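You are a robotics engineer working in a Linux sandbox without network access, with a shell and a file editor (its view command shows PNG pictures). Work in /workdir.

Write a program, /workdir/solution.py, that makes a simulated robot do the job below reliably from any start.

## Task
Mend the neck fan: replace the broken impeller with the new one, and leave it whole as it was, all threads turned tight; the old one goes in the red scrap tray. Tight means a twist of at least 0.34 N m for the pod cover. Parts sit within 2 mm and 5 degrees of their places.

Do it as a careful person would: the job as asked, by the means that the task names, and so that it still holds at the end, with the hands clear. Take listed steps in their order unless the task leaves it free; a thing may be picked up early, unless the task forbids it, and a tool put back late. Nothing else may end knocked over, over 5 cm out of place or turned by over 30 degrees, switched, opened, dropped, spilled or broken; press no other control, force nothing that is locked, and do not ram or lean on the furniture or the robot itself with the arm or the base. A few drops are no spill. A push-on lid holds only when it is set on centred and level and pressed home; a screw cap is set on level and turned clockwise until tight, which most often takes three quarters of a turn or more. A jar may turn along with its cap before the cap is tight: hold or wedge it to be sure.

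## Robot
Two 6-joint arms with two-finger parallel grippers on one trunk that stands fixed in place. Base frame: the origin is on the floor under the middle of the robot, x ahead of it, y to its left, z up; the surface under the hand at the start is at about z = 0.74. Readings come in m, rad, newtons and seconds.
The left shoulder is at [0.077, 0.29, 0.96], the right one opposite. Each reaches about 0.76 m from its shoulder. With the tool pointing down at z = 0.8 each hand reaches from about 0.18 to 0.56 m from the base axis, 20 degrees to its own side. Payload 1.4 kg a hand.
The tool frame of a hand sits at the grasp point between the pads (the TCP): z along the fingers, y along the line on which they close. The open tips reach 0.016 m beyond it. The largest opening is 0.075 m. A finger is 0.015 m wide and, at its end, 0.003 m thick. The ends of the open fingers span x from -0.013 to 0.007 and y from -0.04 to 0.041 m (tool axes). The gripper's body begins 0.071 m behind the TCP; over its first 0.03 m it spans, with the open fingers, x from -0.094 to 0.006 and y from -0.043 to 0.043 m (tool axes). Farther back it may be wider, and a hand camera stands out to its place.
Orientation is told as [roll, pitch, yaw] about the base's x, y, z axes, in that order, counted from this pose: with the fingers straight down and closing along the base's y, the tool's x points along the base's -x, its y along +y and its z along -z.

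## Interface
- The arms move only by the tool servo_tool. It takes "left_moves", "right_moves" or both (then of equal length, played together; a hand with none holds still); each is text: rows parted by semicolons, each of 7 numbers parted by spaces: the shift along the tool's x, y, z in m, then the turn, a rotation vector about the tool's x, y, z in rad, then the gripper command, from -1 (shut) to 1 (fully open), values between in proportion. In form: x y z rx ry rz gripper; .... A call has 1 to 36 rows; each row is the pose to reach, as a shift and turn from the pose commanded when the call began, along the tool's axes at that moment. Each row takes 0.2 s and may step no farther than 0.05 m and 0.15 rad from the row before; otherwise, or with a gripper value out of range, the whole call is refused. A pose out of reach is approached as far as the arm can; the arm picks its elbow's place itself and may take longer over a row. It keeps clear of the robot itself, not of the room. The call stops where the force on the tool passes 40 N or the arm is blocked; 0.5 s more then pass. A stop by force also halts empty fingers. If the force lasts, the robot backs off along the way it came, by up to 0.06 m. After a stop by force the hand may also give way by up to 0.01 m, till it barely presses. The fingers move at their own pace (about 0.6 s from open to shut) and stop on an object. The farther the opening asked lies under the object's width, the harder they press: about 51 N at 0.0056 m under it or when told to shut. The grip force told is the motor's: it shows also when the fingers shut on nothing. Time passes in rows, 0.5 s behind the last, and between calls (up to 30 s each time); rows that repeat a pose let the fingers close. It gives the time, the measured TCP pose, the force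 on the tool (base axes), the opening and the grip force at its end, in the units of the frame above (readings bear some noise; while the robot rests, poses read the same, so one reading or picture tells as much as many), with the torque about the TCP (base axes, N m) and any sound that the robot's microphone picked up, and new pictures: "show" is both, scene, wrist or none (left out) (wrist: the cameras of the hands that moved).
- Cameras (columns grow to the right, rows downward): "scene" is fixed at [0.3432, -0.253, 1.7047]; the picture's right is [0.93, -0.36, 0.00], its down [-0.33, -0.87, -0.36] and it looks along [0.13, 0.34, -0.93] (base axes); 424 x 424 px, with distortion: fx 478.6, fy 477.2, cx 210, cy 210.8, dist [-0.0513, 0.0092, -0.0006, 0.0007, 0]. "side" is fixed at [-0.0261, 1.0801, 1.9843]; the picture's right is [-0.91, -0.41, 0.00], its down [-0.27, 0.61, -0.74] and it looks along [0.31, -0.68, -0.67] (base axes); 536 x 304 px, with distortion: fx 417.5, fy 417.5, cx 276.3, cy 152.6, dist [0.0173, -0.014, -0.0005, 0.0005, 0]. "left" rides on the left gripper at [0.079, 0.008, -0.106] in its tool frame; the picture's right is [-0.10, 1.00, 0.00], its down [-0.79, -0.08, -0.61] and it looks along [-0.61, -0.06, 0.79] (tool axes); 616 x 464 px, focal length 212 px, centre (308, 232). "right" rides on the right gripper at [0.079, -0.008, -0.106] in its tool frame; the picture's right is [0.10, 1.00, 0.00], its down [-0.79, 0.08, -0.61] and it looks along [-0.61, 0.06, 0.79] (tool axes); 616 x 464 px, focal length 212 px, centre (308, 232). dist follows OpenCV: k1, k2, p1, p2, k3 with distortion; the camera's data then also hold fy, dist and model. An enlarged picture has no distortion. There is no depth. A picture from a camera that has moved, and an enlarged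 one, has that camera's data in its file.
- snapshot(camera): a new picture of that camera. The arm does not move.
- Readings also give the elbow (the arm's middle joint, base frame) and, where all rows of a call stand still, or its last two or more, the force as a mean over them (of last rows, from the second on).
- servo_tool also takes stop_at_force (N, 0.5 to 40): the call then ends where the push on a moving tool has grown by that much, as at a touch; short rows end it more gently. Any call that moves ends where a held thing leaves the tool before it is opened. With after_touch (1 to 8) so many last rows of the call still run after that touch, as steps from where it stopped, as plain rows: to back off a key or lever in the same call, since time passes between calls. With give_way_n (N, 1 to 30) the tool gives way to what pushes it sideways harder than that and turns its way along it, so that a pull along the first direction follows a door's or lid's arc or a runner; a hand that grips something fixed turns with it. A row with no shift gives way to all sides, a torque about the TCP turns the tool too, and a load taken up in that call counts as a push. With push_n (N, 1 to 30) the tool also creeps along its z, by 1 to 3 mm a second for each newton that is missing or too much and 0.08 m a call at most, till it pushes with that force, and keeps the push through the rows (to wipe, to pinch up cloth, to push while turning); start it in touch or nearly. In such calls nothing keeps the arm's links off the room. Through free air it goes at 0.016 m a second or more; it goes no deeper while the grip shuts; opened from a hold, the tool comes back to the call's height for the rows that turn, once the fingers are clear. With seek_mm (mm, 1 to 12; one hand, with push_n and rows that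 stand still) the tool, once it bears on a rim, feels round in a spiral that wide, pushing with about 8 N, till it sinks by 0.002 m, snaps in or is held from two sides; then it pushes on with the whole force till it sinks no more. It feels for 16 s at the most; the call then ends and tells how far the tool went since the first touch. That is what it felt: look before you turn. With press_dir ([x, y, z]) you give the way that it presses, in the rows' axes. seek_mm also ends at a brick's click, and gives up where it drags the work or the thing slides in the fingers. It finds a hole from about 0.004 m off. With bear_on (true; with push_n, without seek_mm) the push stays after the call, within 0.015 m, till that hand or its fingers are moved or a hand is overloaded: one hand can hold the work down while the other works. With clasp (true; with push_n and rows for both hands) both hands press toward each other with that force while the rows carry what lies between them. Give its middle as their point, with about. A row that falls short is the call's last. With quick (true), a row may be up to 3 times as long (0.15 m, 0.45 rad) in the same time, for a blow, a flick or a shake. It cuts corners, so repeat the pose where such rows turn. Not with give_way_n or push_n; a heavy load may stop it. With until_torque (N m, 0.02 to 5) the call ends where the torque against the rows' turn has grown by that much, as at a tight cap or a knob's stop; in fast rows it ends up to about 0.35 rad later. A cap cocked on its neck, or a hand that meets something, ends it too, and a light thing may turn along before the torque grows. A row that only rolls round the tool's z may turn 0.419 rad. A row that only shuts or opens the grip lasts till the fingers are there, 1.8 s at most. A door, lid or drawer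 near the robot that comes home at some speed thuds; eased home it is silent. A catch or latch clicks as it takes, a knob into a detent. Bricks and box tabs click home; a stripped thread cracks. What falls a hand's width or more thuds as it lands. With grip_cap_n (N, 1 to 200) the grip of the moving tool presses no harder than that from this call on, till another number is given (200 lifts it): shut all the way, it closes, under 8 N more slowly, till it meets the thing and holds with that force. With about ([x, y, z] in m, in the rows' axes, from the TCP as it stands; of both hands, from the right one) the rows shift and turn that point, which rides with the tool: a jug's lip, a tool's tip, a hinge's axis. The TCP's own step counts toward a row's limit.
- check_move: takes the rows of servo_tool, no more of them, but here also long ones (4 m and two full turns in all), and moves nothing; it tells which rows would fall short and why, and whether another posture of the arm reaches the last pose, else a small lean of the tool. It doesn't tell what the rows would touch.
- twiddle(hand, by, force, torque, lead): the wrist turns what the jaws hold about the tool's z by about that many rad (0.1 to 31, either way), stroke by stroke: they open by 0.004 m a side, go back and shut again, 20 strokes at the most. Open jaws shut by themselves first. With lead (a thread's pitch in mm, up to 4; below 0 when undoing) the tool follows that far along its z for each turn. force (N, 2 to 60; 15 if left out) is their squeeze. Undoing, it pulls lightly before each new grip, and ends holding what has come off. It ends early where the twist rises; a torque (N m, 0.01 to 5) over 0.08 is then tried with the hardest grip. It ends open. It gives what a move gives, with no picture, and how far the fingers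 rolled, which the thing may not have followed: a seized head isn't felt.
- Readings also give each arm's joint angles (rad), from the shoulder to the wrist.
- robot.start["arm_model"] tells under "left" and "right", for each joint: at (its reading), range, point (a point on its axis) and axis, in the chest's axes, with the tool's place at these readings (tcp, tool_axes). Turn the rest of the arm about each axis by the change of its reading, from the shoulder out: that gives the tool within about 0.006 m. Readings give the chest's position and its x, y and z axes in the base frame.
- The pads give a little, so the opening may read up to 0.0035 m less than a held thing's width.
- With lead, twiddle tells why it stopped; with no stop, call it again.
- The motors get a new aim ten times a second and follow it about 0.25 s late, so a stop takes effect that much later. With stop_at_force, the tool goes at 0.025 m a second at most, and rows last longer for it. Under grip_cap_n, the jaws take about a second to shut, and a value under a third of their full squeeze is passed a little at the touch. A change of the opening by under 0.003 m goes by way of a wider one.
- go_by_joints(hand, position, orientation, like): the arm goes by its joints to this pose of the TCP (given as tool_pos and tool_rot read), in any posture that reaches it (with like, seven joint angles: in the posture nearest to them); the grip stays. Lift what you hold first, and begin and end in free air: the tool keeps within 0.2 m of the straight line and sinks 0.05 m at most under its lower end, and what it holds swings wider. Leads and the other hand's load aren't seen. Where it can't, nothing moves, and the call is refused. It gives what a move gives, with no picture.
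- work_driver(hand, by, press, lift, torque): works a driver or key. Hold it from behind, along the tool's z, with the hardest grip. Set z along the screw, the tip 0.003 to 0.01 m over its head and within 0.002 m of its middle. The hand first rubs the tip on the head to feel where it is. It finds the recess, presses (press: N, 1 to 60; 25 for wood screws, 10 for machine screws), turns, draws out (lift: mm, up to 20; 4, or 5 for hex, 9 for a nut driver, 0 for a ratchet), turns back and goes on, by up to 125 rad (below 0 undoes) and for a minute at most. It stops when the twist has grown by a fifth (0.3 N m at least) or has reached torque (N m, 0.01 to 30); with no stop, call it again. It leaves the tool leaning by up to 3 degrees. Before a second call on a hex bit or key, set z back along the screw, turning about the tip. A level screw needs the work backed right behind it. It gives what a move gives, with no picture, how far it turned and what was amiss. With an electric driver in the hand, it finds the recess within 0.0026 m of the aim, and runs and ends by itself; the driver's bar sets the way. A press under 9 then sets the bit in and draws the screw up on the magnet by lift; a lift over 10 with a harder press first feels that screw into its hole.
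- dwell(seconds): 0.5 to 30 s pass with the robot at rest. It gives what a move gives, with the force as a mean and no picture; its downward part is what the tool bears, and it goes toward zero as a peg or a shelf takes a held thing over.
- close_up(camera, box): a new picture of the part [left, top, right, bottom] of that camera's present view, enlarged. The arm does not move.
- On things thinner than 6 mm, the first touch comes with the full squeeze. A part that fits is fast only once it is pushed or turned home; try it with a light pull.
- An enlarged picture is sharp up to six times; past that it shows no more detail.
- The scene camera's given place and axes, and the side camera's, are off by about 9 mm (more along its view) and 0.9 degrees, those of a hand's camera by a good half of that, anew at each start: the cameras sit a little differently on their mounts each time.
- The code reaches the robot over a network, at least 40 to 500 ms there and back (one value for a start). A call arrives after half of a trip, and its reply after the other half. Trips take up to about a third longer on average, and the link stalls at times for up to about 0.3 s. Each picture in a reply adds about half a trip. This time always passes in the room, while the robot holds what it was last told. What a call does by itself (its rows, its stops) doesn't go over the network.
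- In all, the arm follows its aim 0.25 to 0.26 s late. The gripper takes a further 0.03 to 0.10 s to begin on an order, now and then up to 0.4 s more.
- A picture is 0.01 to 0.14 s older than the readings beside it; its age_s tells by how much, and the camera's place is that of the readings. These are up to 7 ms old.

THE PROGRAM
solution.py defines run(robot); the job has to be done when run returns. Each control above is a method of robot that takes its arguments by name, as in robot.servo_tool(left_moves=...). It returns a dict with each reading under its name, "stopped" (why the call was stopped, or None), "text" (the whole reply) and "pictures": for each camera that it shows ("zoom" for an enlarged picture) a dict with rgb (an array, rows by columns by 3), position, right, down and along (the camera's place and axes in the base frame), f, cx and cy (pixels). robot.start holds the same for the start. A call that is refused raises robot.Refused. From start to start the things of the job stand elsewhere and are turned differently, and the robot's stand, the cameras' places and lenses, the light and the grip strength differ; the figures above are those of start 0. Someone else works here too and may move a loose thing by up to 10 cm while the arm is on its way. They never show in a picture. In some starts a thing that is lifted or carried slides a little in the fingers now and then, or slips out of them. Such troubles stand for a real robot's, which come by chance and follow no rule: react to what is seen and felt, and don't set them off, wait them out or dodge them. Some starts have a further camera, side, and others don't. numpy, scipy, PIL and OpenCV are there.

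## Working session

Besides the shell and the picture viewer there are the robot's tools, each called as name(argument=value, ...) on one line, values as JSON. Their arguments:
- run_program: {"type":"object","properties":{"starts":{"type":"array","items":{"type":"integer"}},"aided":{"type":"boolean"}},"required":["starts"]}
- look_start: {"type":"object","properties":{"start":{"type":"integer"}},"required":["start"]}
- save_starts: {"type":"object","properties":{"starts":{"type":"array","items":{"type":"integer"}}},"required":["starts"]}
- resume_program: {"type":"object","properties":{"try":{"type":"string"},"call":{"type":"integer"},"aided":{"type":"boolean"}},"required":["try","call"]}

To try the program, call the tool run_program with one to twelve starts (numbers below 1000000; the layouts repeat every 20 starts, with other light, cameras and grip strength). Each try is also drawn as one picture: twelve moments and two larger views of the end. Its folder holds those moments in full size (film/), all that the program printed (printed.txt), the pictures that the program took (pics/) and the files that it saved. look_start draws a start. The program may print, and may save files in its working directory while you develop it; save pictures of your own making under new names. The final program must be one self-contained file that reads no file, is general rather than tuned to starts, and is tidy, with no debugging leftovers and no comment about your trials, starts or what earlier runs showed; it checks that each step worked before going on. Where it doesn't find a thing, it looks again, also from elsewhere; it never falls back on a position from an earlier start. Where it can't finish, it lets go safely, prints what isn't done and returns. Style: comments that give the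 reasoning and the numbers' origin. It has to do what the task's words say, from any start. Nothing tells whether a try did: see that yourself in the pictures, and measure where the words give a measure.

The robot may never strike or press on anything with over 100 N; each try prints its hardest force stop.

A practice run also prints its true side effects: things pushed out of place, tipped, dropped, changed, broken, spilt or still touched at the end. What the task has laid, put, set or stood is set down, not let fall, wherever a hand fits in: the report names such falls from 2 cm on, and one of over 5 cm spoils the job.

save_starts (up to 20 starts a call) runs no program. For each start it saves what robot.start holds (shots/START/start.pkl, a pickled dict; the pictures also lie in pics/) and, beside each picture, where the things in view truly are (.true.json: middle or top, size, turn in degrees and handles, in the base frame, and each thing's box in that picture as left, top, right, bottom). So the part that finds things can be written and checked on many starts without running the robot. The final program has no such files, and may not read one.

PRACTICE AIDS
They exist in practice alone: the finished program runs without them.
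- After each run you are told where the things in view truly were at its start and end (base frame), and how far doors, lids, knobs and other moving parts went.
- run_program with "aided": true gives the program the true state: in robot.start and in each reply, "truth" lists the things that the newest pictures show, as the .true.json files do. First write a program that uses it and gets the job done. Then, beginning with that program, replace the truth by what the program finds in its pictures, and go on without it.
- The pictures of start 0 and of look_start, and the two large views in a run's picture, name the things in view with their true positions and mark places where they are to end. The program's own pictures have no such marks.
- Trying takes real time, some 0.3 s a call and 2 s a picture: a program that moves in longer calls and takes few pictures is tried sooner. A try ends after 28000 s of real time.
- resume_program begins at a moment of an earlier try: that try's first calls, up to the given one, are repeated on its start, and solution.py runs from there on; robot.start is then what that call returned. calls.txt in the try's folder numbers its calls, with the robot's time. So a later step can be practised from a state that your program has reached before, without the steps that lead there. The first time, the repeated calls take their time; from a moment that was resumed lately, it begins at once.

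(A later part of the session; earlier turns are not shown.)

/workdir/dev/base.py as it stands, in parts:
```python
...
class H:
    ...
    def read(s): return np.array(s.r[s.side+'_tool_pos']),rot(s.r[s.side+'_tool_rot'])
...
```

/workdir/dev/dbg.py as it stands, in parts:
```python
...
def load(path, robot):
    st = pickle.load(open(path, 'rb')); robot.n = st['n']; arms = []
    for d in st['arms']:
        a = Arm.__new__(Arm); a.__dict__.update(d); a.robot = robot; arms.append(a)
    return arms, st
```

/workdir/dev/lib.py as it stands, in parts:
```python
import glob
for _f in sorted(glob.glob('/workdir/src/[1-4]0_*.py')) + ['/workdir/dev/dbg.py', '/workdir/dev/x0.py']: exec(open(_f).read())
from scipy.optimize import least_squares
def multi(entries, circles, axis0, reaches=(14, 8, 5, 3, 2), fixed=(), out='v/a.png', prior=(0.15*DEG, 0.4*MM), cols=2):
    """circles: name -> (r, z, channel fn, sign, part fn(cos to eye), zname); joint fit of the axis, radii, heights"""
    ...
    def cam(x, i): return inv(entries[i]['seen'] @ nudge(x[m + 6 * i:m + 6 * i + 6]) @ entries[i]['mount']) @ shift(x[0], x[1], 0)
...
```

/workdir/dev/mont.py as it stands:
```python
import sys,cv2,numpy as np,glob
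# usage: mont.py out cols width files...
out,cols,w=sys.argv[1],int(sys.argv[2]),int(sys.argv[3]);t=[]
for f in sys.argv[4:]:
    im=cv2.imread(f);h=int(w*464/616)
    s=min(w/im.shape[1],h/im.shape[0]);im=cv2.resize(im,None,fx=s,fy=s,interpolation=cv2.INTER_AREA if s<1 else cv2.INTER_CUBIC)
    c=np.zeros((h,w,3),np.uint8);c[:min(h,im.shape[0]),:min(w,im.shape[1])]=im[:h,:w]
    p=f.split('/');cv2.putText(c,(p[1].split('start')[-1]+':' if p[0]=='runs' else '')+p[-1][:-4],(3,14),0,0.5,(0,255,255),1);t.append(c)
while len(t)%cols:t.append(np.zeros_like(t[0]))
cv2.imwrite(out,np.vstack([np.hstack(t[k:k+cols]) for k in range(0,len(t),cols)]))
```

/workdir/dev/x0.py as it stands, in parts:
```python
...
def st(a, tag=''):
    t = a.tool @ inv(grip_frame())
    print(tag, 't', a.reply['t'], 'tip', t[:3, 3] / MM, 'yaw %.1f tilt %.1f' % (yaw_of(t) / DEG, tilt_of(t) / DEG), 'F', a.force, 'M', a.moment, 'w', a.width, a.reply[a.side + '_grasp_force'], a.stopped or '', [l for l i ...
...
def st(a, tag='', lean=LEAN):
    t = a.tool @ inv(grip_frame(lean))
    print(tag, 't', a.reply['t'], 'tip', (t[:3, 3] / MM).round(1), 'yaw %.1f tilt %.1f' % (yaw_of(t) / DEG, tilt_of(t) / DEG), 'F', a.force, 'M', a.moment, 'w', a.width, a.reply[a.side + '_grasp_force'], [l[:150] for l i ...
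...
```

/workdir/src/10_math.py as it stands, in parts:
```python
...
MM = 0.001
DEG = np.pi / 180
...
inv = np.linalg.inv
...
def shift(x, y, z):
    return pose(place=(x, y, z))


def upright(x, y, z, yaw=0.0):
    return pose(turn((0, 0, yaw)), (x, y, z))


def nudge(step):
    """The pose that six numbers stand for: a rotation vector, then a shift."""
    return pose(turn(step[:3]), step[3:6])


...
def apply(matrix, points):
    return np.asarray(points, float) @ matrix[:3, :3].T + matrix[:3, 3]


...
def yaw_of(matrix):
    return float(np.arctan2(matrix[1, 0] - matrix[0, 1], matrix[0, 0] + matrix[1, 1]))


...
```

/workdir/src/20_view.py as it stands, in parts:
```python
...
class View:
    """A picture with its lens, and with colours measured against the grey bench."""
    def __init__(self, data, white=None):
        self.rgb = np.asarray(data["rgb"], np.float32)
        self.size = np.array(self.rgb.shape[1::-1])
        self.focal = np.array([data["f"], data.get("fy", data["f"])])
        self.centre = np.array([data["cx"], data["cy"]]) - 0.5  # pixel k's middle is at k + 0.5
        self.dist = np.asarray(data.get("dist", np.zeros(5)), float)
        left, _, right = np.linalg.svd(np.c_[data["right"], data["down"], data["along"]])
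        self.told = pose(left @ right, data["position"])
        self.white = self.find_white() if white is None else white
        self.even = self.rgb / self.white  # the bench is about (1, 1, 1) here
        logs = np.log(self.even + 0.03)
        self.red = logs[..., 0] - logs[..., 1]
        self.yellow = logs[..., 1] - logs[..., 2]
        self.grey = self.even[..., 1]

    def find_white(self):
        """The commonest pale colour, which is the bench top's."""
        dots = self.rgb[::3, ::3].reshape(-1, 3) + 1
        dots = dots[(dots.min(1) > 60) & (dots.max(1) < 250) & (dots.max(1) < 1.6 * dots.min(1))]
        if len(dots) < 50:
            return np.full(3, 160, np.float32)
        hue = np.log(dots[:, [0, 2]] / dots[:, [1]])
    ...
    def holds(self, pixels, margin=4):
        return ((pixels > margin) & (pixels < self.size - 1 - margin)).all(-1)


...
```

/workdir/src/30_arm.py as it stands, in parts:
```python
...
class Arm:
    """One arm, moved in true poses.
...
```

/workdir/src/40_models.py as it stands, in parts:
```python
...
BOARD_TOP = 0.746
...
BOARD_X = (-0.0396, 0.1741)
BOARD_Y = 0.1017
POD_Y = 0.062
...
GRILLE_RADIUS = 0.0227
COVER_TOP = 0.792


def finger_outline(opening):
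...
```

View /workdir/v/a.png

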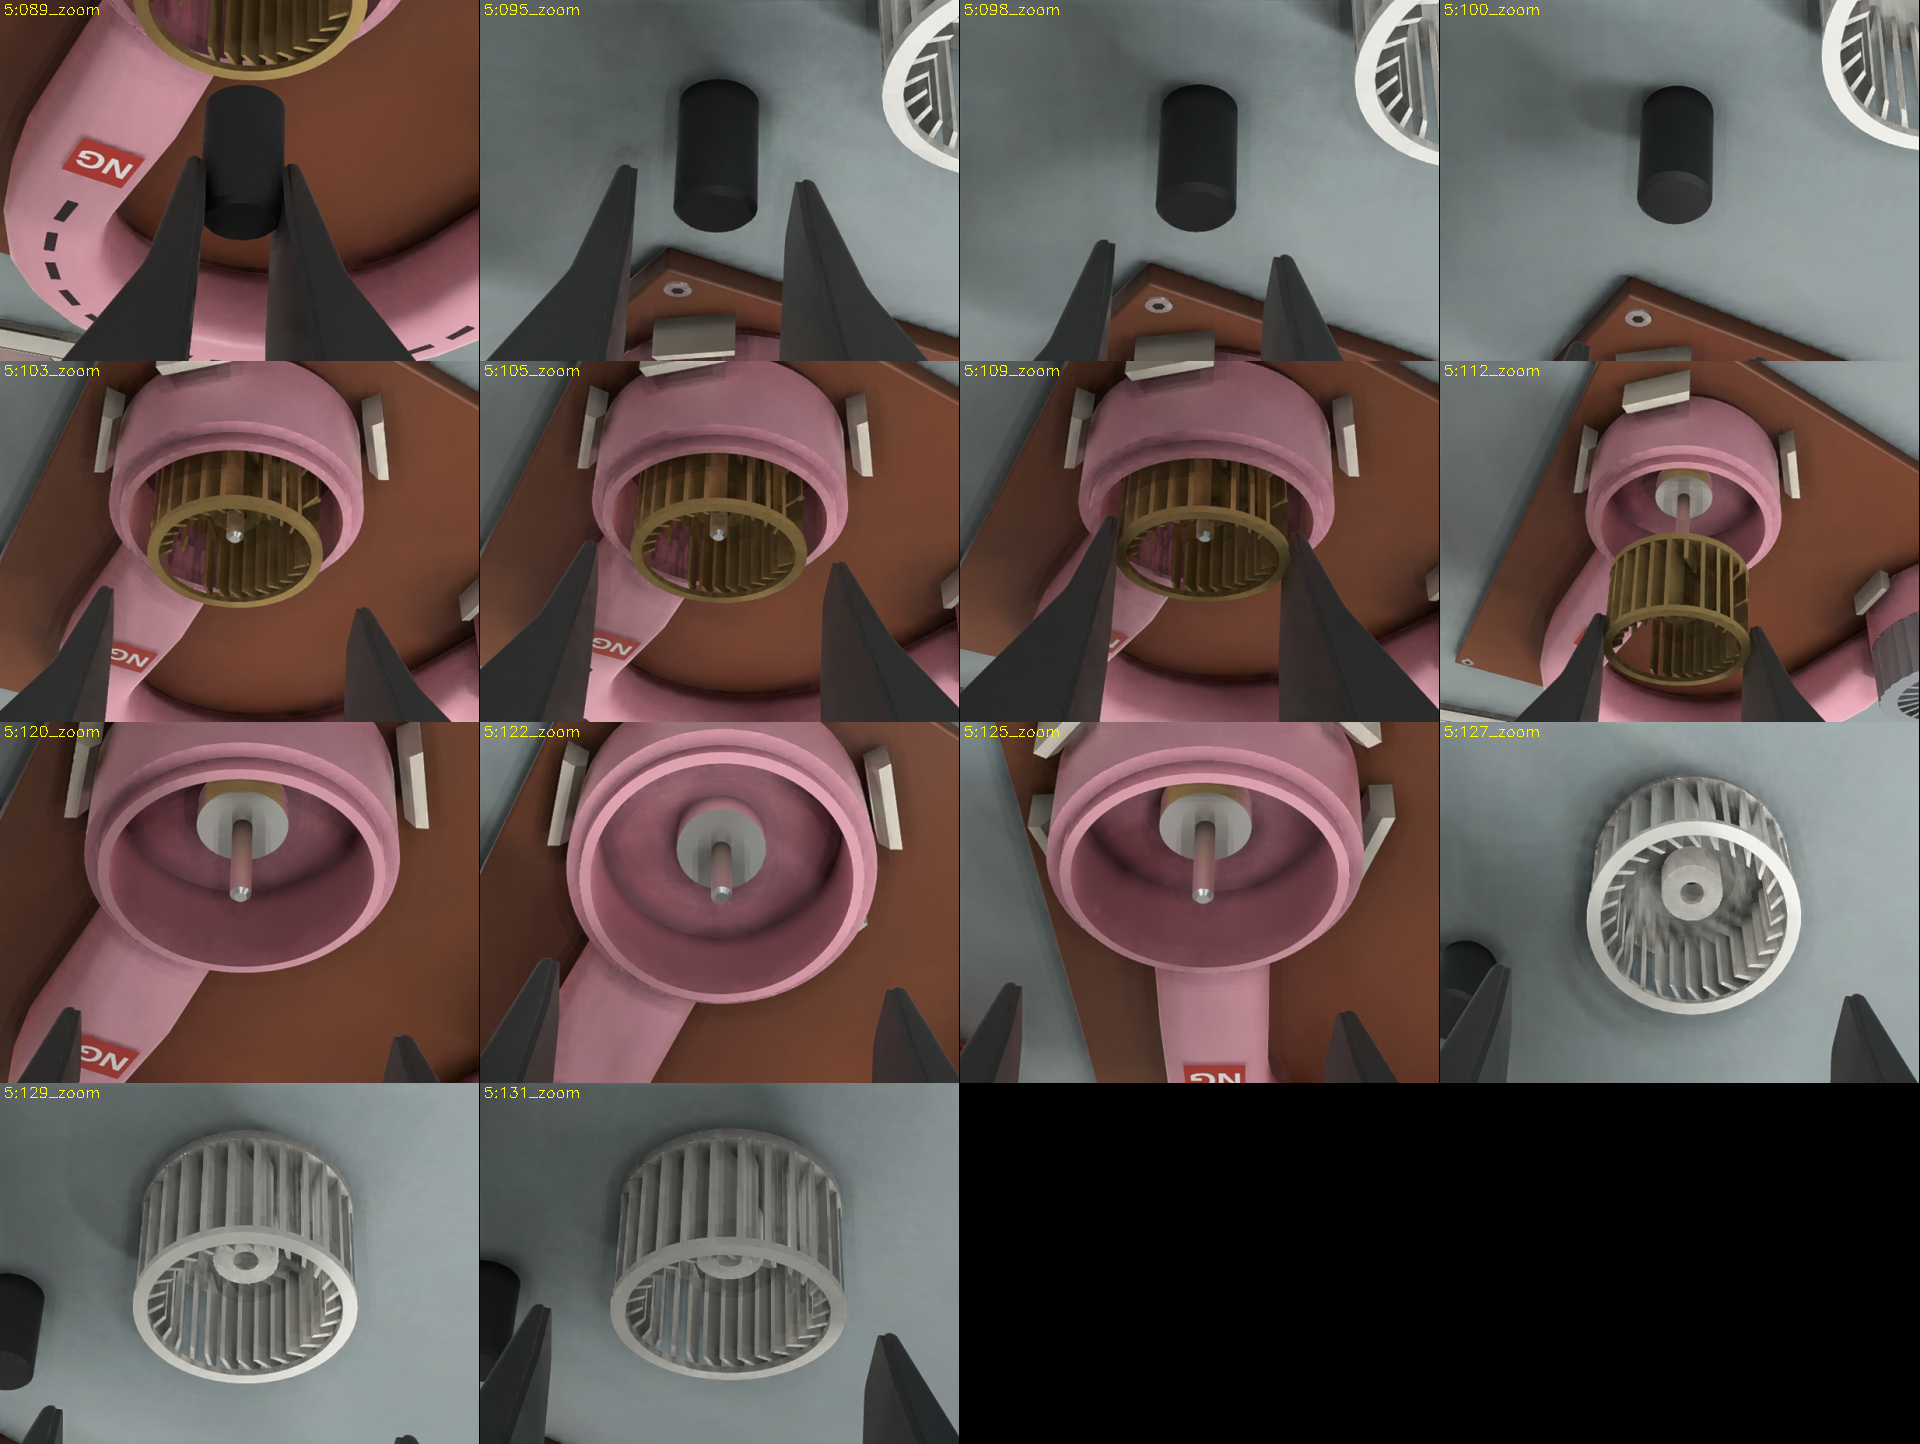

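```bash
cd /workdir; cat > dev/g2.py <<'EOF'
exec(open('/workdir/dev/lib.py').read())
L=pickle.load(open('runs/018_start5/log.pkl','rb'))
print([e['n'] for e in L])
R=lambda v:v.even[...,0]; B=lambda v:v.even[...,2]; Gr=lambda v:v.grey
al=lambda c:c>-2
C=dict(nin=(.025,.771,B,1,al,'ztop'),nout=(.0271,.771,R,-1,lambda c:c>0.2,'ztop'),nbase=(.0271,.768,R,1,lambda c:c>0.4,'zsh'),sh=(.030,.768,R,-1,lambda c:c>-0.7,'zsh'),
 can=(.009,.756,Gr,-1,lambda c:c>-.8,'zc'))
x=multi(L[8:11],C,[.456,-.0275],reaches=(8,5,3,2),fixed=('sh',),prior=(.15*DEG,1*MM),cols=3)
for i,px in enumerate(((308.6,219.5),(310,224.6),(312,224))):
    e=L[8+i]; v=View(e['pic']); cam=e['seen']@nudge(x[-18:][6*i:6*i+6])@e['mount']
    d=cam[:3,:3]@np.r_[(np.array(px)-v.centre)/v.focal,1]; o=cam[:3,3]; t=(x[:2]-o[:2])@d[:2]/(d[:2]@d[:2]); print('tip',(o+t*d)/MM, 'mm/px', t/v.focal[0]*1e3)
    cv2.imwrite(f'v/s{i}.png',cv2.resize(v.rgb[170:270,250:383,::-1].astype(np.uint8),None,fx=4.6,fy=4.6,interpolation=cv2.INTER_CUBIC))
C=dict(iin=(.0174,.764,R,1,al,'zt'),iout=(.020,.764,R,-1,lambda c:c<0.2,'zt'),hub=(.0065,.752,R,-1,lambda c:c<0,'zh'),hole=(.0023,.752,R,1,al,'zh'))
x=multi(L[11:13],C,[.319,-.065],reaches=(20,12,8,5,3,2),fixed=('iout',),prior=(.15*DEG,1*MM),out='v/b.png')
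EOF
python3 dev/g2.py; python3 dev/mont.py v/c.png 3 616 v/s0.png v/s1.png v/s2.png; python3 - <<'EOF'
import cv2,numpy as np
a,b,c=[cv2.imread(f'/workdir/v/{k}.png') for k in 'abc']
b=np.hstack([b,np.zeros((464,616,3),np.uint8)]);cv2.imwrite('/workdir/v/a.png',np.vstack([c,b]))
EOF
```

```text
[71, 76, 78, 80, 83, 85, 88, 90, 97, 99, 101, 103, 105, 107]
axis [455.86 -27.62]
[[-0.09  0.31  0.02  0.05  0.32 -0.01]
 [ 0.13  0.03 -0.    0.04  0.2  -0.2 ]
 [ 0.03  0.35 -0.01 -0.29 -0.42  1.33]]
nin [ 25.11 770.38] [(119, 120), (120, 120), (120, 120)]
nout [ 27.18 770.38] [(50, 53), (50, 52), (50, 51)]
nbase [ 27.18 767.38] [(35, 35), (36, 38), (43, 43)]
sh [ 30.   767.38] [(74, 79), (82, 88), (85, 88)]
can [  9.08 755.31] [(89, 91), (87, 96), (94, 95)]
tip [455.87 -27.63 772.47] mm/px 0.1475457059713647
tip [455.86 -27.62 773.16] mm/px 0.1475945883553541
tip [455.87 -27.59 772.83] mm/px 0.14636538229593168
axis [316.96 -64.54]
[[ 0.09  0.09  0.   -0.83 -0.48 -0.06]
 [-0.09  0.29  0.02  0.55  0.48 -0.1 ]]
iin [ 17.45 764.4 ] [(112, 118), (117, 120)]
iout [ 20.  764.4] [(67, 67), (67, 67)]
hub [  6.02 751.4 ] [(60, 60), (58, 60)]
hole [  2.36 751.4 ] [(120, 120), (120, 120)]
```

View /workdir/v/a.png

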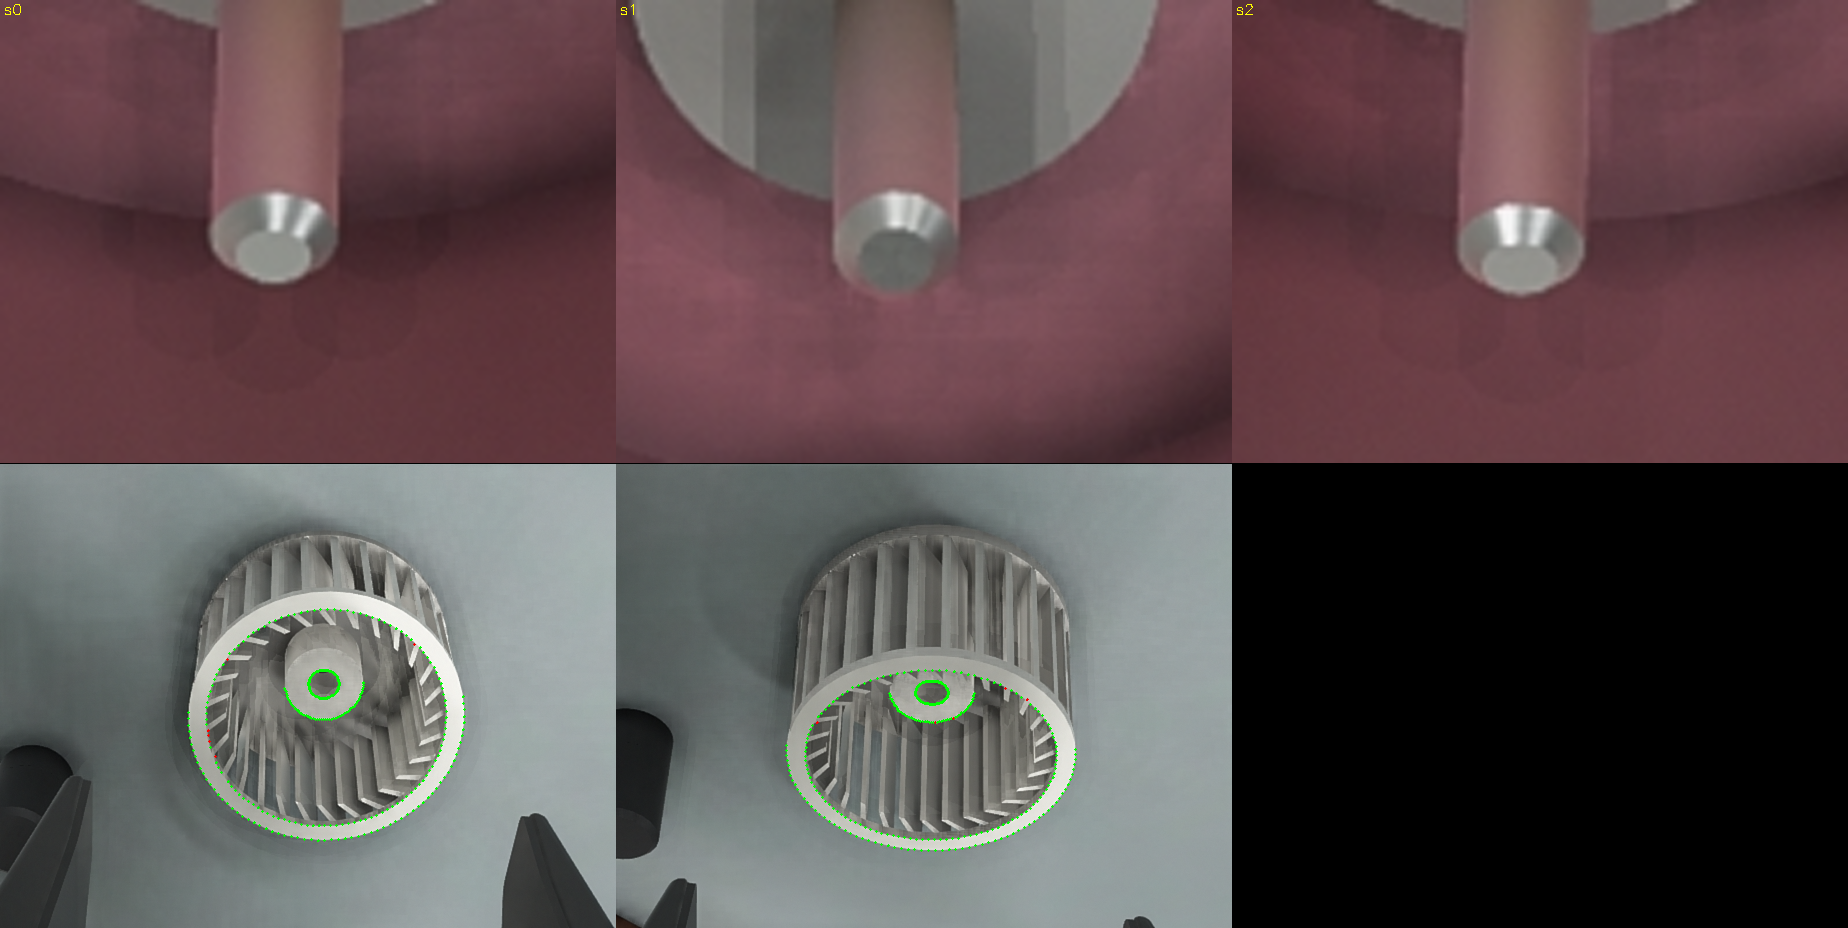

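```bash
cd /workdir; cat > dev/g3.py <<'EOF'
exec(open('/workdir/dev/lib.py').read())
L=pickle.load(open('runs/018_start5/log.pkl','rb'))
R=lambda v:v.even[...,0]; B=lambda v:v.even[...,2]; Gr=lambda v:v.grey; Y=lambda v:v.yellow
al=lambda c:c>-2
C=dict(bot=(.0065,.740,Gr,1,lambda c:c>.15,'zb'),top=(.0055,.761,Gr,1,lambda c:c<-.75,'zt'),ch=(.0065,.760,Gr,1,lambda c:(c<-.1)&(c>-.5),'zc'))
x=multi(L[1:4],C,[.370,-.081],reaches=(25,15,8,5,3,2),fixed=('zb',),prior=(.15*DEG,.5*MM),cols=3,out='v/a1.png')
C=dict(nin=(.0251,.771,B,1,lambda c:c>0,'ztop'),nout=(.0272,.771,R,-1,lambda c:c>0.2,'ztop'),sh=(.030,.768,R,-1,lambda c:c>-0.5,'zsh'),foot=(.028,.747,Y,1,lambda c:c>.3,'zf'))
x=multi([L[4],L[6],L[7]],C,[.456,-.0275],reaches=(15,8,5,3,2),fixed=('sh',),prior=(.15*DEG,1*MM),cols=3,out='v/a2.png')
L9=pickle.load(open('runs/009_start3/log.pkl','rb'));L10=pickle.load(open('runs/010_start3/log.pkl','rb'))
C=dict(hub=(.007,.792,Gr,-1,al,'zt'),gr=(.0227,.792,Gr,1,al,'zt'),bot=(.030,.768,lambda v:v.red,1,lambda c:c>.2,'zb'),top=(.030,.791,lambda v:v.red,1,lambda c:c<-.5,'zk'))
x=multi([L9[1]],C,[.455,.123],reaches=(15,8,5,3,2),fixed=('zt','bot','top'),prior=(.1*DEG,.3*MM),cols=3,out='v/a3.png') if 0 else None
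ims=[cv2.imread(f'v/a{k}.png') for k in (1,2)]+[np.hstack([e['pic']['rgb'][...,::-1] for e in (L9[1],L9[2],L10[0])])]
cv2.imwrite('v/a.png',np.vstack(ims))
EOF
python3 dev/g3.py
```

```text
axis [369.73 -80.61]
[[-0.04  0.    0.02 -0.47  0.04 -0.08]
 [-0.08  0.    0.03  0.05 -0.11  0.46]
 [-0.2   0.03  0.02  0.13  0.06 -0.11]]
bot [  6.5 740. ] [(55, 55), (55, 55), (55, 55)]
top [  5.47 761.06] [(27, 27), (27, 27), (27, 27)]
ch [  6.46 760.07] [(16, 16), (16, 16), (16, 16)]
axis [455.88 -27.38]
[[-0.01  0.17  0.   -0.02  0.4  -0.45]
 [ 0.    0.26 -0.   -0.14 -0.37 -0.02]
 [-0.02  0.2   0.01  0.16 -0.01  0.52]]
nin [ 25.06 771.09] [(59, 60), (54, 59), (58, 60)]
nout [ 27.18 771.09] [(47, 49), (30, 44), (42, 49)]
sh [ 30.  768.1] [(58, 62), (51, 55), (66, 69)]
foot [ 30.   747.69] [(25, 28), (25, 29), (38, 42)]
```

View /workdir/v/a.png

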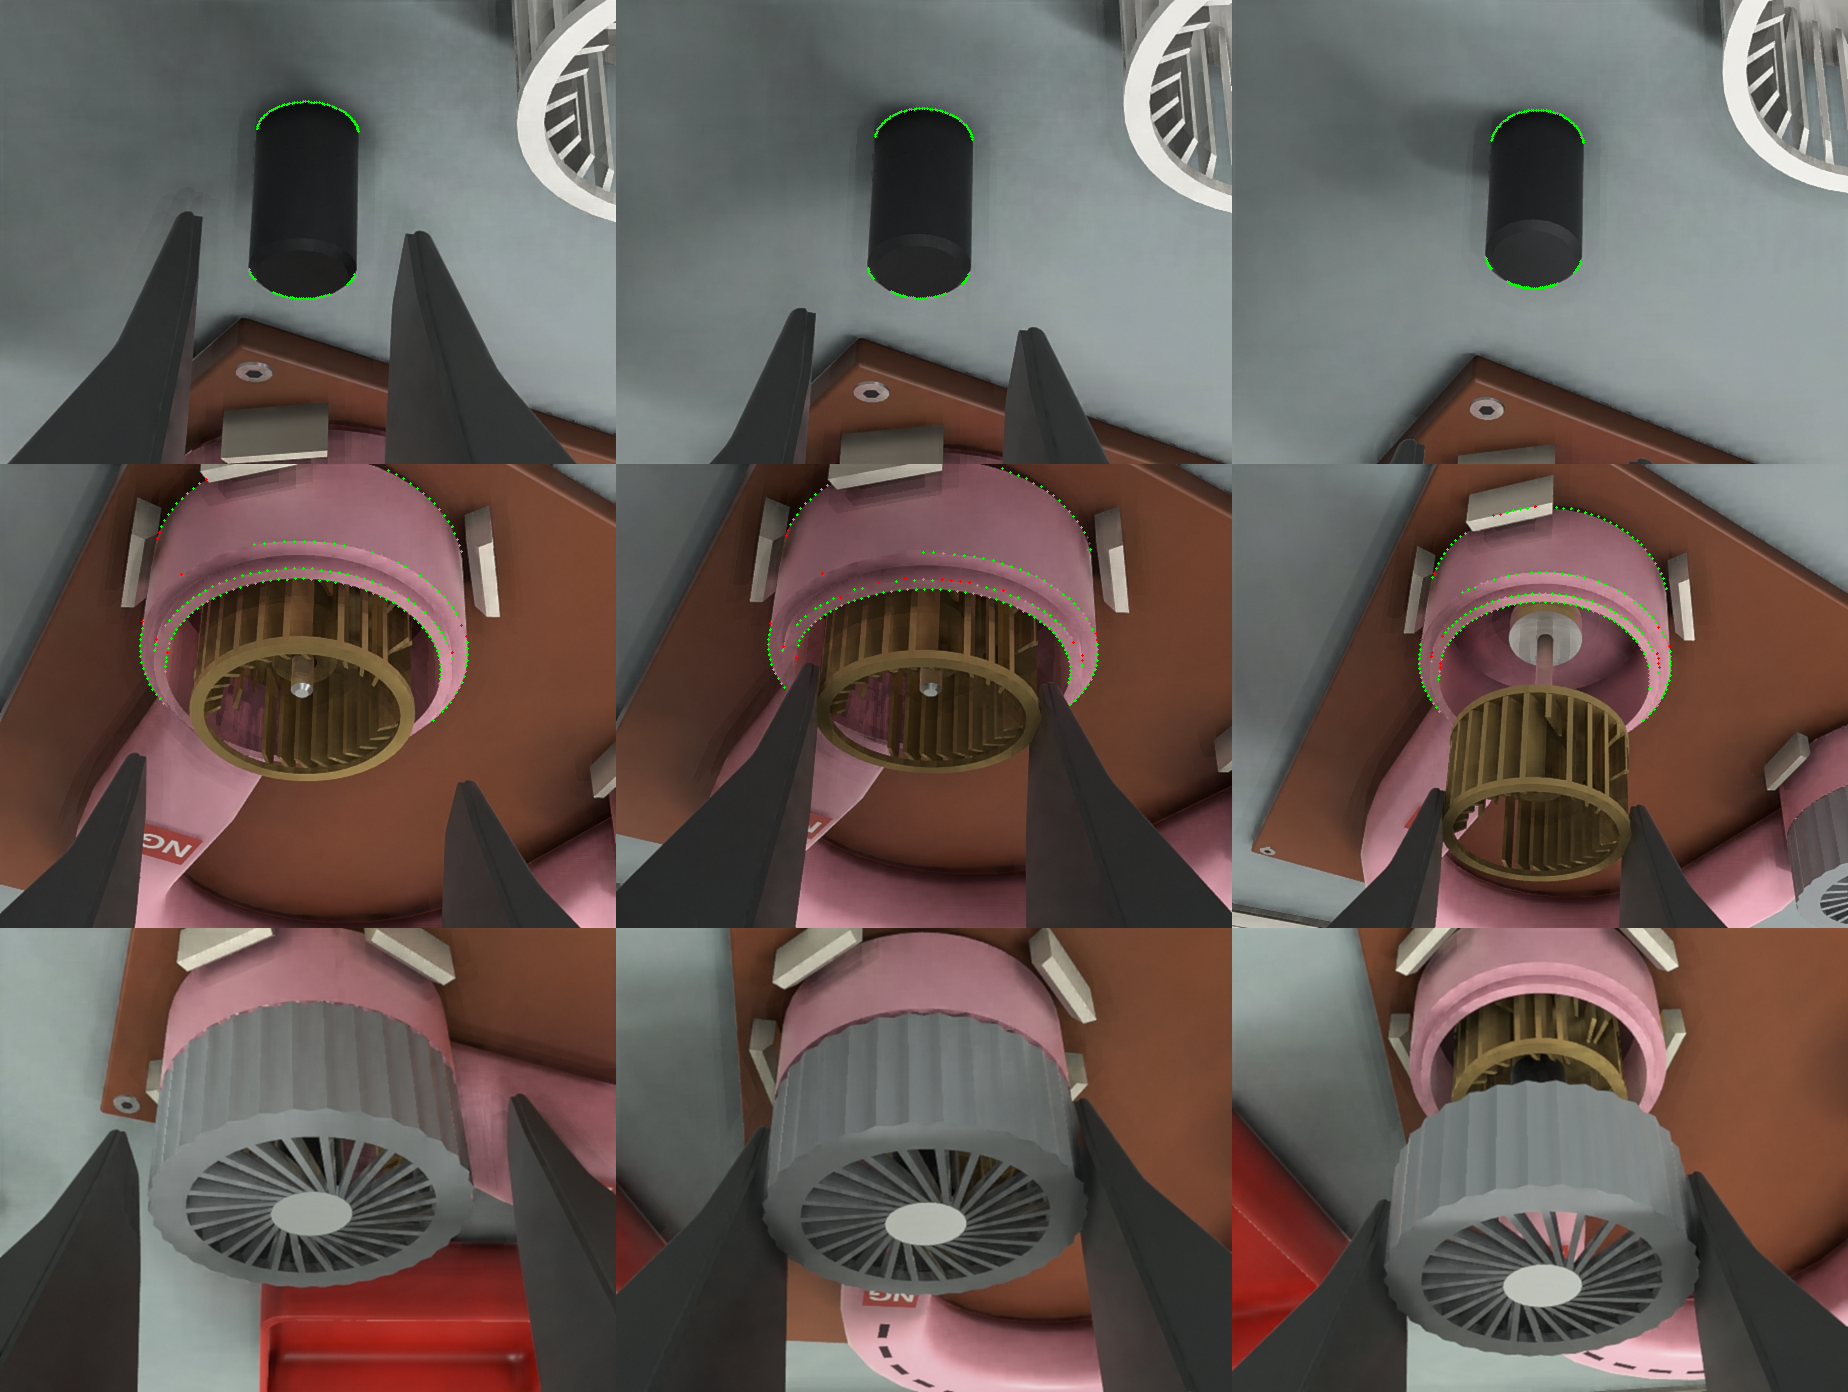

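```bash
cd /workdir; cat > dev/g4.py <<'EOF'
exec(open('/workdir/dev/lib.py').read())
R=lambda v:v.even[...,0]; B=lambda v:v.even[...,2]; Gr=lambda v:v.grey; Y=lambda v:v.yellow
al=lambda c:c>-2
L9=pickle.load(open('runs/009_start3/log.pkl','rb'));L10=pickle.load(open('runs/010_start3/log.pkl','rb'))
S=lambda v:np.hypot(v.red,v.yellow)
C=dict(hub=(.007,.792,Gr,-1,al,'zh'),gr=(.0227,.792,Gr,1,al,'zt'),bot=(.0296,.768,S,1,lambda c:c>.2,'zb'),top=(.0296,.792,S,1,lambda c:c<-.3,'zt'),foot=(.03,.7477,Y,1,lambda c:c>.3,'zf'))
x=multi([L9[1]],C,[.455,.123],reaches=(15,8,5,3,2),fixed=('zt','foot','bot'),prior=(.1*DEG,.5*MM),cols=1,out='v/a1.png')
C=dict(hub=(.007,.793,Gr,-1,al,'zh'),gr=(.0227,.793,Gr,1,al,'zt'),bot=(.0296,.769,S,1,lambda c:c>.2,'zb'),top=(.0296,.793,S,1,lambda c:c<-.3,'zt'))
x=multi([L9[2]],C,[.456,.123],reaches=(20,15,8,5,3,2),fixed=('zt','bot'),prior=(.1*DEG,.5*MM),cols=1,out='v/a2.png')
cv2.imwrite('v/a.png',np.hstack([cv2.imread(f'v/a{k}.png') for k in (1,2)]))
EOF
python3 dev/g4.py
```

```text
axis [454.99 123.31]
[[ 0.09  0.31 -0.01  0.06 -0.    0.19]]
hub [  7.5  792.12] [(114, 120)]
gr [ 22.88 792.  ] [(93, 96)]
bot [ 29.6  768.87] [(24, 52)]
top [ 29.66 792.  ] [(26, 32)]
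foot [ 30.   752.02] [(8, 22)]
axis [456.76 123.08]
[[-0.05 -0.07  0.01  0.05  0.    0.19]]
hub [  7.57 793.12] [(120, 120)]
gr [ 23.01 793.  ] [(91, 95)]
bot [ 29.6  769.31] [(20, 50)]
top [ 29.57 793.  ] [(30, 45)]
```

View /workdir/v/a.png

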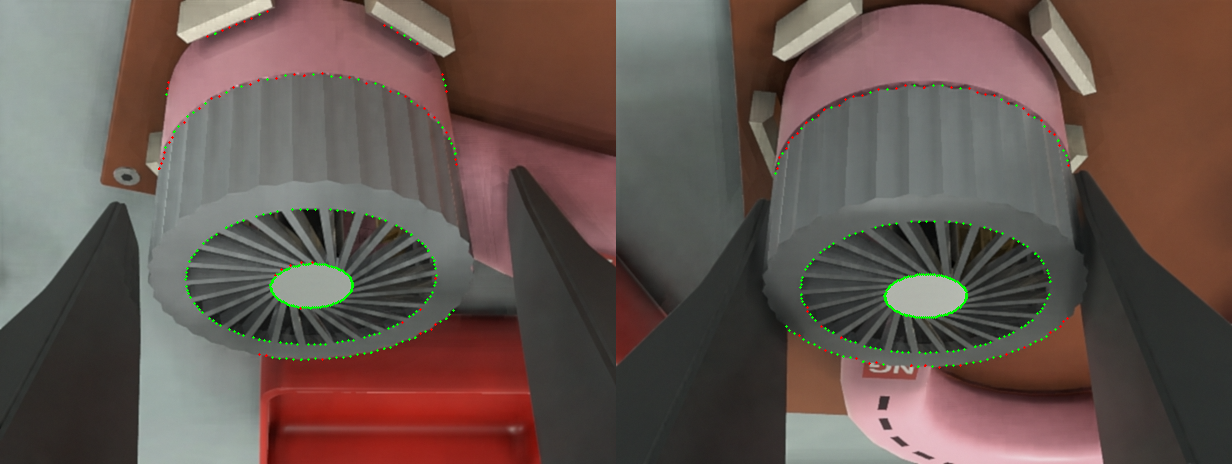

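```bash
cd /workdir; cat > src/45_plan.py <<'EOF'


# ---------------------------------------------------------------- the bench seen from above

CELL = 3 * MM
GRID_X, GRID_Y = np.arange(0.15, 0.80, CELL), np.arange(-0.55, 0.55, CELL)
GRID = np.stack(np.meshgrid(GRID_X, GRID_Y, indexing="ij"), -1)


def from_above(view, channel, height):
    """A channel laid on the level plane at this height, and which cells the picture shows."""
    points = apply(inv(view.camera), np.dstack([GRID, np.full(GRID.shape[:2], height)]))
    pixels = view.pixels(points).astype(np.float32)
    shown = (points[..., 2] > 0.03) & view.holds(pixels, 1)

    def lay(picture):
        return cv2.remap(picture.astype(np.float32), pixels[..., 0], pixels[..., 1], cv2.INTER_LINEAR)

    shown &= lay(view.hidden) < 0.1
    return lay(channel) * shown, shown


def match_plan(layers, template, size, yaws):
    """The place and yaw at which template(x, y), a weight for each layer, scores best; 1 is a full match."""
    steps = np.arange(-round(size / CELL), round(size / CELL) + 1) * CELL
    x, y = np.meshgrid(steps, steps, indexing="ij")
    best = (-1, None)
    for yaw in yaws:
        weights = np.float32(template(x * np.cos(yaw) + y * np.sin(yaw), y * np.cos(yaw) - x * np.sin(yaw)))
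        score = sum(cv2.filter2D(np.float32(layer), -1, weight, borderType=cv2.BORDER_CONSTANT)
                    for layer, weight in zip(layers, weights)) / weights.max(0).clip(0).sum()
        if score.max() > best[0]:
            best = (float(score.max()), upright(*GRID[np.unravel_index(score.argmax(), score.shape)], 0, yaw))
    return best


def search_board(view):
    """The brown board with the pink band and the two grey covers on it: (score, the fan's axes)."""
    middle = np.mean(BOARD_X)

    def template(x, y):
        x = x + middle
        out = np.maximum(np.abs(x - middle) - np.ptp(BOARD_X) / 2, np.abs(y) - BOARD_Y)
        cover = np.hypot(x, np.abs(y) - POD_Y)
        band = np.where(x > 0, np.abs(np.hypot(np.maximum(x - BOW_X, 0), y) - POD_Y), 1)
        bare = (out < 0) & (cover > 0.036) & (band > 0.02)
        around = (out > 0.003) & (out < 0.02)
        return [1.0 * bare - around - (band < 0.008), 1.0 * ((band < 0.012) & (cover > 0.03)) - bare - around,
                1.0 * (cover < 0.025) - bare]

    layers = [from_above(view, view.brown, BOARD_TOP)[0], from_above(view, view.pink, 0.775)[0],
              from_above(view, view.plain & (view.grey < 0.9), COVER_SEAT + COVER_HEIGHT)[0]]
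    yaw = yaw_of(match_plan(layers, template, 0.18, np.arange(-180, 180, 12) * DEG)[1])
    score, place = match_plan(layers, template, 0.18, yaw + np.arange(-8, 9, 2) * DEG)
    return score, place @ shift(-middle, 0, 0)
EOF
python3 - <<'EOF'
s=open('/workdir/src/20_view.py').read()
s=s.replace("""        self.grey = self.even[..., 1]
""","""        self.grey = self.even[..., 1]
        self.plain = (np.abs(self.red) < 0.17) & (np.abs(self.yellow) < 0.17) & (self.grey > 0.35)
        self.brown = (self.red > 0.25) & (self.red < 1.1) & (self.yellow > 0.03)
        self.pink = (self.red > 0.17) & (self.red < 0.9) & (self.yellow <= 0.03)
        self.scarlet = self.red > 1.1
        self.camera = self.told  # the camera's pose, as well as it is known
        self.hidden = np.zeros(self.grey.shape, bool)  # pixels that the hand itself fills
""")
open('/workdir/src/20_view.py','w').write(s)
s=open('/workdir/src/40_models.py').read()
s=s.replace("COVER_TOP = 0.792","COVER_TOP = 0.792\nCOVER_SEAT, COVER_HEIGHT = 0.768, 0.024\nBOW_X = 0.087")
open('/workdir/src/40_models.py','w').write(s)
EOF
sed -i "s#src/\[1-4\]0_#src/[1-4]?_#" dev/lib.py
cat > dev/h1.py <<'EOF'
exec(open('/workdir/dev/lib.py').read())
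import json,time
ims=[]
for s in range(20):
    S=pickle.load(open(f'shots/{s}/start.pkl','rb'))
    tr=None
    for f in glob.glob(f'shots/{s}/pics/*.true.json'):
        j=json.load(open(f)); j=j if isinstance(j,list) else j.get('things',j)
        for t in j:
            if t['name']=='pod cover': tr=np.array(t.get('centre',t.get('middle')))
    out=[]
    for cam in ('scene','left','right','side'):
        if cam not in S['pictures']: continue
        v=View(S['pictures'][cam]); t0=time.time(); sc,P=search_board(v)
        out.append('%s %.2f %s %.0f'%(cam,sc,((apply(P,[0,-POD_Y,0])-tr)[:2]/MM).round(),yaw_of(P)/DEG))
        if cam=='scene':
            ims.append(np.dstack([from_above(v,v.pink,.775)[0],from_above(v,v.plain&(v.grey<.9),.792)[0]*.5,from_above(v,v.brown,.746)[0]+from_above(v,v.pink,.775)[0]])[::-1,::-1]*255)
    print(s,' | '.join(out),round(time.time()-t0,2))
cv2.imwrite('v/a.png',np.vstack([np.hstack(ims[k:k+5]) for k in range(0,20,5)]))
EOF
python3 dev/h1.py
```

```text
0 scene 0.82 [-12. -22.] 0 | left 0.40 [ 57. -10.] 0 | right 0.23 [ -2. -26.] 6 | side 0.43 [ -9. -19.] 0 0.42
1 scene 0.65 [9. 9.] 0 | left 0.51 [ -2. -19.] -2 | right 0.30 [-7. 10.] 2 | side 0.18 [-9.  9.] 0 0.41
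2 scene 0.79 [-0.  1.] 0 | left 0.65 [ 3. -2.] 0 | right 0.22 [11.  5.] 14 | side 0.33 [-0. 10.] 0 0.43
3 scene 0.82 [12. -6.] 0 | left 0.60 [-2. 16.] 4 | right 0.11 [ 1. 24.] 28 | side 0.35 [-0. -9.] 0 0.41
4 scene 0.34 [21. -5.] 0 | left 0.62 [-6. 19.] 0 | right 0.27 [-15. -17.] 0 | side 0.32 [-6. -8.] 0 0.43
5 scene 0.61 [-15.   3.] 0 | left 0.41 [-9. 12.] 0 | right 0.26 [17. 20.] 12 | side 0.25 [ 9. -9.] 0 0.45
6 scene 0.85 [ 9. 11.] 0 | left 0.59 [-9. -4.] 0 | right 0.20 [ -9. -25.] 0 | side 0.42 [-0. -1.] 0 0.43
7 scene 0.87 [ 13. -14.] 0 | left 0.44 [-11.  -8.] 0 | right 0.15 [ 1. 13.] 0 | side 0.32 [-5. -5.] 0 0.42
8 scene 0.32 [2. 6.] 0 | left 0.49 [-25.  24.] 0 | right 0.23 [63. 68.] 20 | side 0.37 [-4.  6.] 0 0.44
9 scene 0.16 [-6. 13.] 0 | left 0.50 [  3. -23.] 0 | right 0.18 [-33. -26.] 0 | side 0.34 [ -3. -11.] 0 0.44
10 scene 0.64 [4. 8.] 0 | left 0.36 [-14.  17.] 0 | right 0.10 [10. -1.] 0 | side 0.52 [ 1. -4.] 0 0.44
11 scene 0.72 [-15.  17.] 0 | left 0.56 [ 6. 11.] 0 | right 0.26 [ -3. -28.] 0 | side 0.40 [-0. -1.] 0 0.45
12 scene 0.89 [  4. -10.] 0 | left 0.47 [ 10. -19.] 0 | right 0.07 [  78. -528.] -104 | side 0.39 [ 4. -4.] 0 0.43
13 scene 0.76 [12.  3.] 0 | left 0.49 [-15. -24.] 0 | right 0.20 [-146. -610.] -52 | side 0.57 [6. 0.] 0 0.42
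14 scene 0.60 [-1. -3.] 0 | left 0.56 [-4. -9.] 0 | right 0.52 [ -7. -30.] 0 | side 0.49 [-7.  6.] 0 0.42
15 scene 0.76 [ 14. -15.] 0 | left 0.57 [-13.  18.] 0 | right 0.15 [3. 5.] 20 | side 0.52 [-7. 12.] 0 0.43
16 scene 0.75 [-14.  -1.] 0 | left 0.45 [-11.   5.] 0 | right 0.25 [ 10. -13.] 0 | side 0.50 [ -2. -13.] 0 0.42
17 scene 0.83 [-14.  -4.] 0 | left 0.50 [3. 3.] 2 | right 0.15 [210.  62.] -170 | side 0.35 [-2. 11.] 0 0.42
18 scene 0.76 [ 6. 17.] 0 | left 0.62 [-0. -4.] 0 | right 0.26 [4. 9.] 4 | side 0.18 [-9. 20.] 0 0.44
19 scene 0.42 [-3.  0.] 0 | left 0.63 [ 8. -1.] -4 | right 0.19 [-27. -30.] 0 | side 0.35 [-3.  6.] 0 0.43[ WARN:0@36.063] global loadsave.cpp:1063 imwrite_ Unsupported depth image for selected encoder is fallbacked to CV_8U.
```

View /workdir/v/a.png

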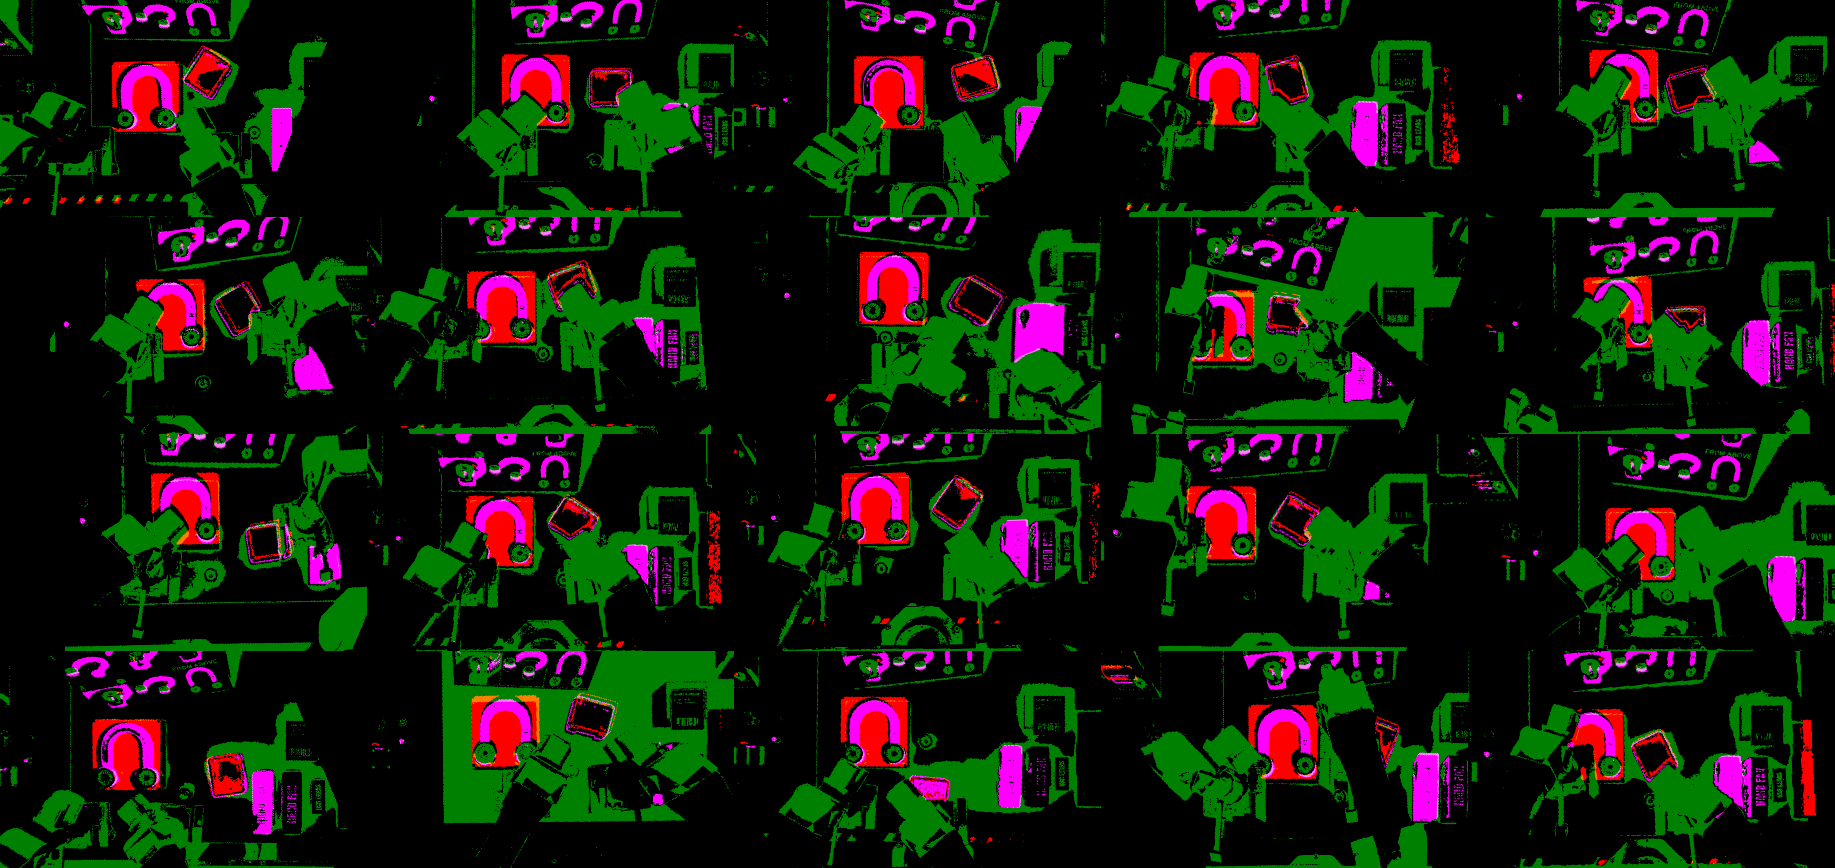

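```bash
cd /workdir; cat > dev/h2.py <<'EOF'
exec(open('/workdir/dev/lib.py').read())
import json
class R: pass
ims=[]
R.start=pickle.load(open('shots/5/start.pkl','rb'))
a=Arm(R,'right'); st=pickle.load(open('runs/013_start5/c1.pkl','rb')); mount=st['arms'][0]['mount']
def hull(opening):
    out=[]
    for s in (1,-1):
        h=opening/2/MM
        tipv=[(7,h,16),(7,h+3,16),(-5,h,16),(-5,h+3,16)]
        mid=[(7,h,-11),(7,h+7.5,-11),(-28,h,-11),(-28,h+7.5,-11)]
        base=[(7,h,-71),(7,h+38,-71),(-80,h,-71),(-80,h+38,-71)]
        out+=[np.array(tipv+mid)*[1,s,1],np.array(mid+base)*[1,s,1]]
    out.append(np.array([(x,y,z) for x in (7,-94) for y in (-45,45) for z in (-71,-160)]))
    return out
for f,w in (('shots/5/pics/000_right.png',.075),(sorted(glob.glob('runs/016_start5/pics/*right.png'))[-1],.0114)):
    if not os.path.exists(f): f=glob.glob('shots/5/pics/*right.png')[0]
    im=cv2.imread(f); v=View(R.start['pictures']['right'])
    for P in hull(w):
        q=v.pixels(apply(inv(mount),P*MM)); cv2.polylines(im,[cv2.convexHull(np.int32(q.clip(-3000,3000)))],True,(0,255,0))
    ims.append(cv2.resize(im,None,fx=1.5,fy=1.5))
cv2.imwrite('v/a.png',np.hstack(ims))
EOF
python3 dev/h2.py
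```

```text
(no output)
```

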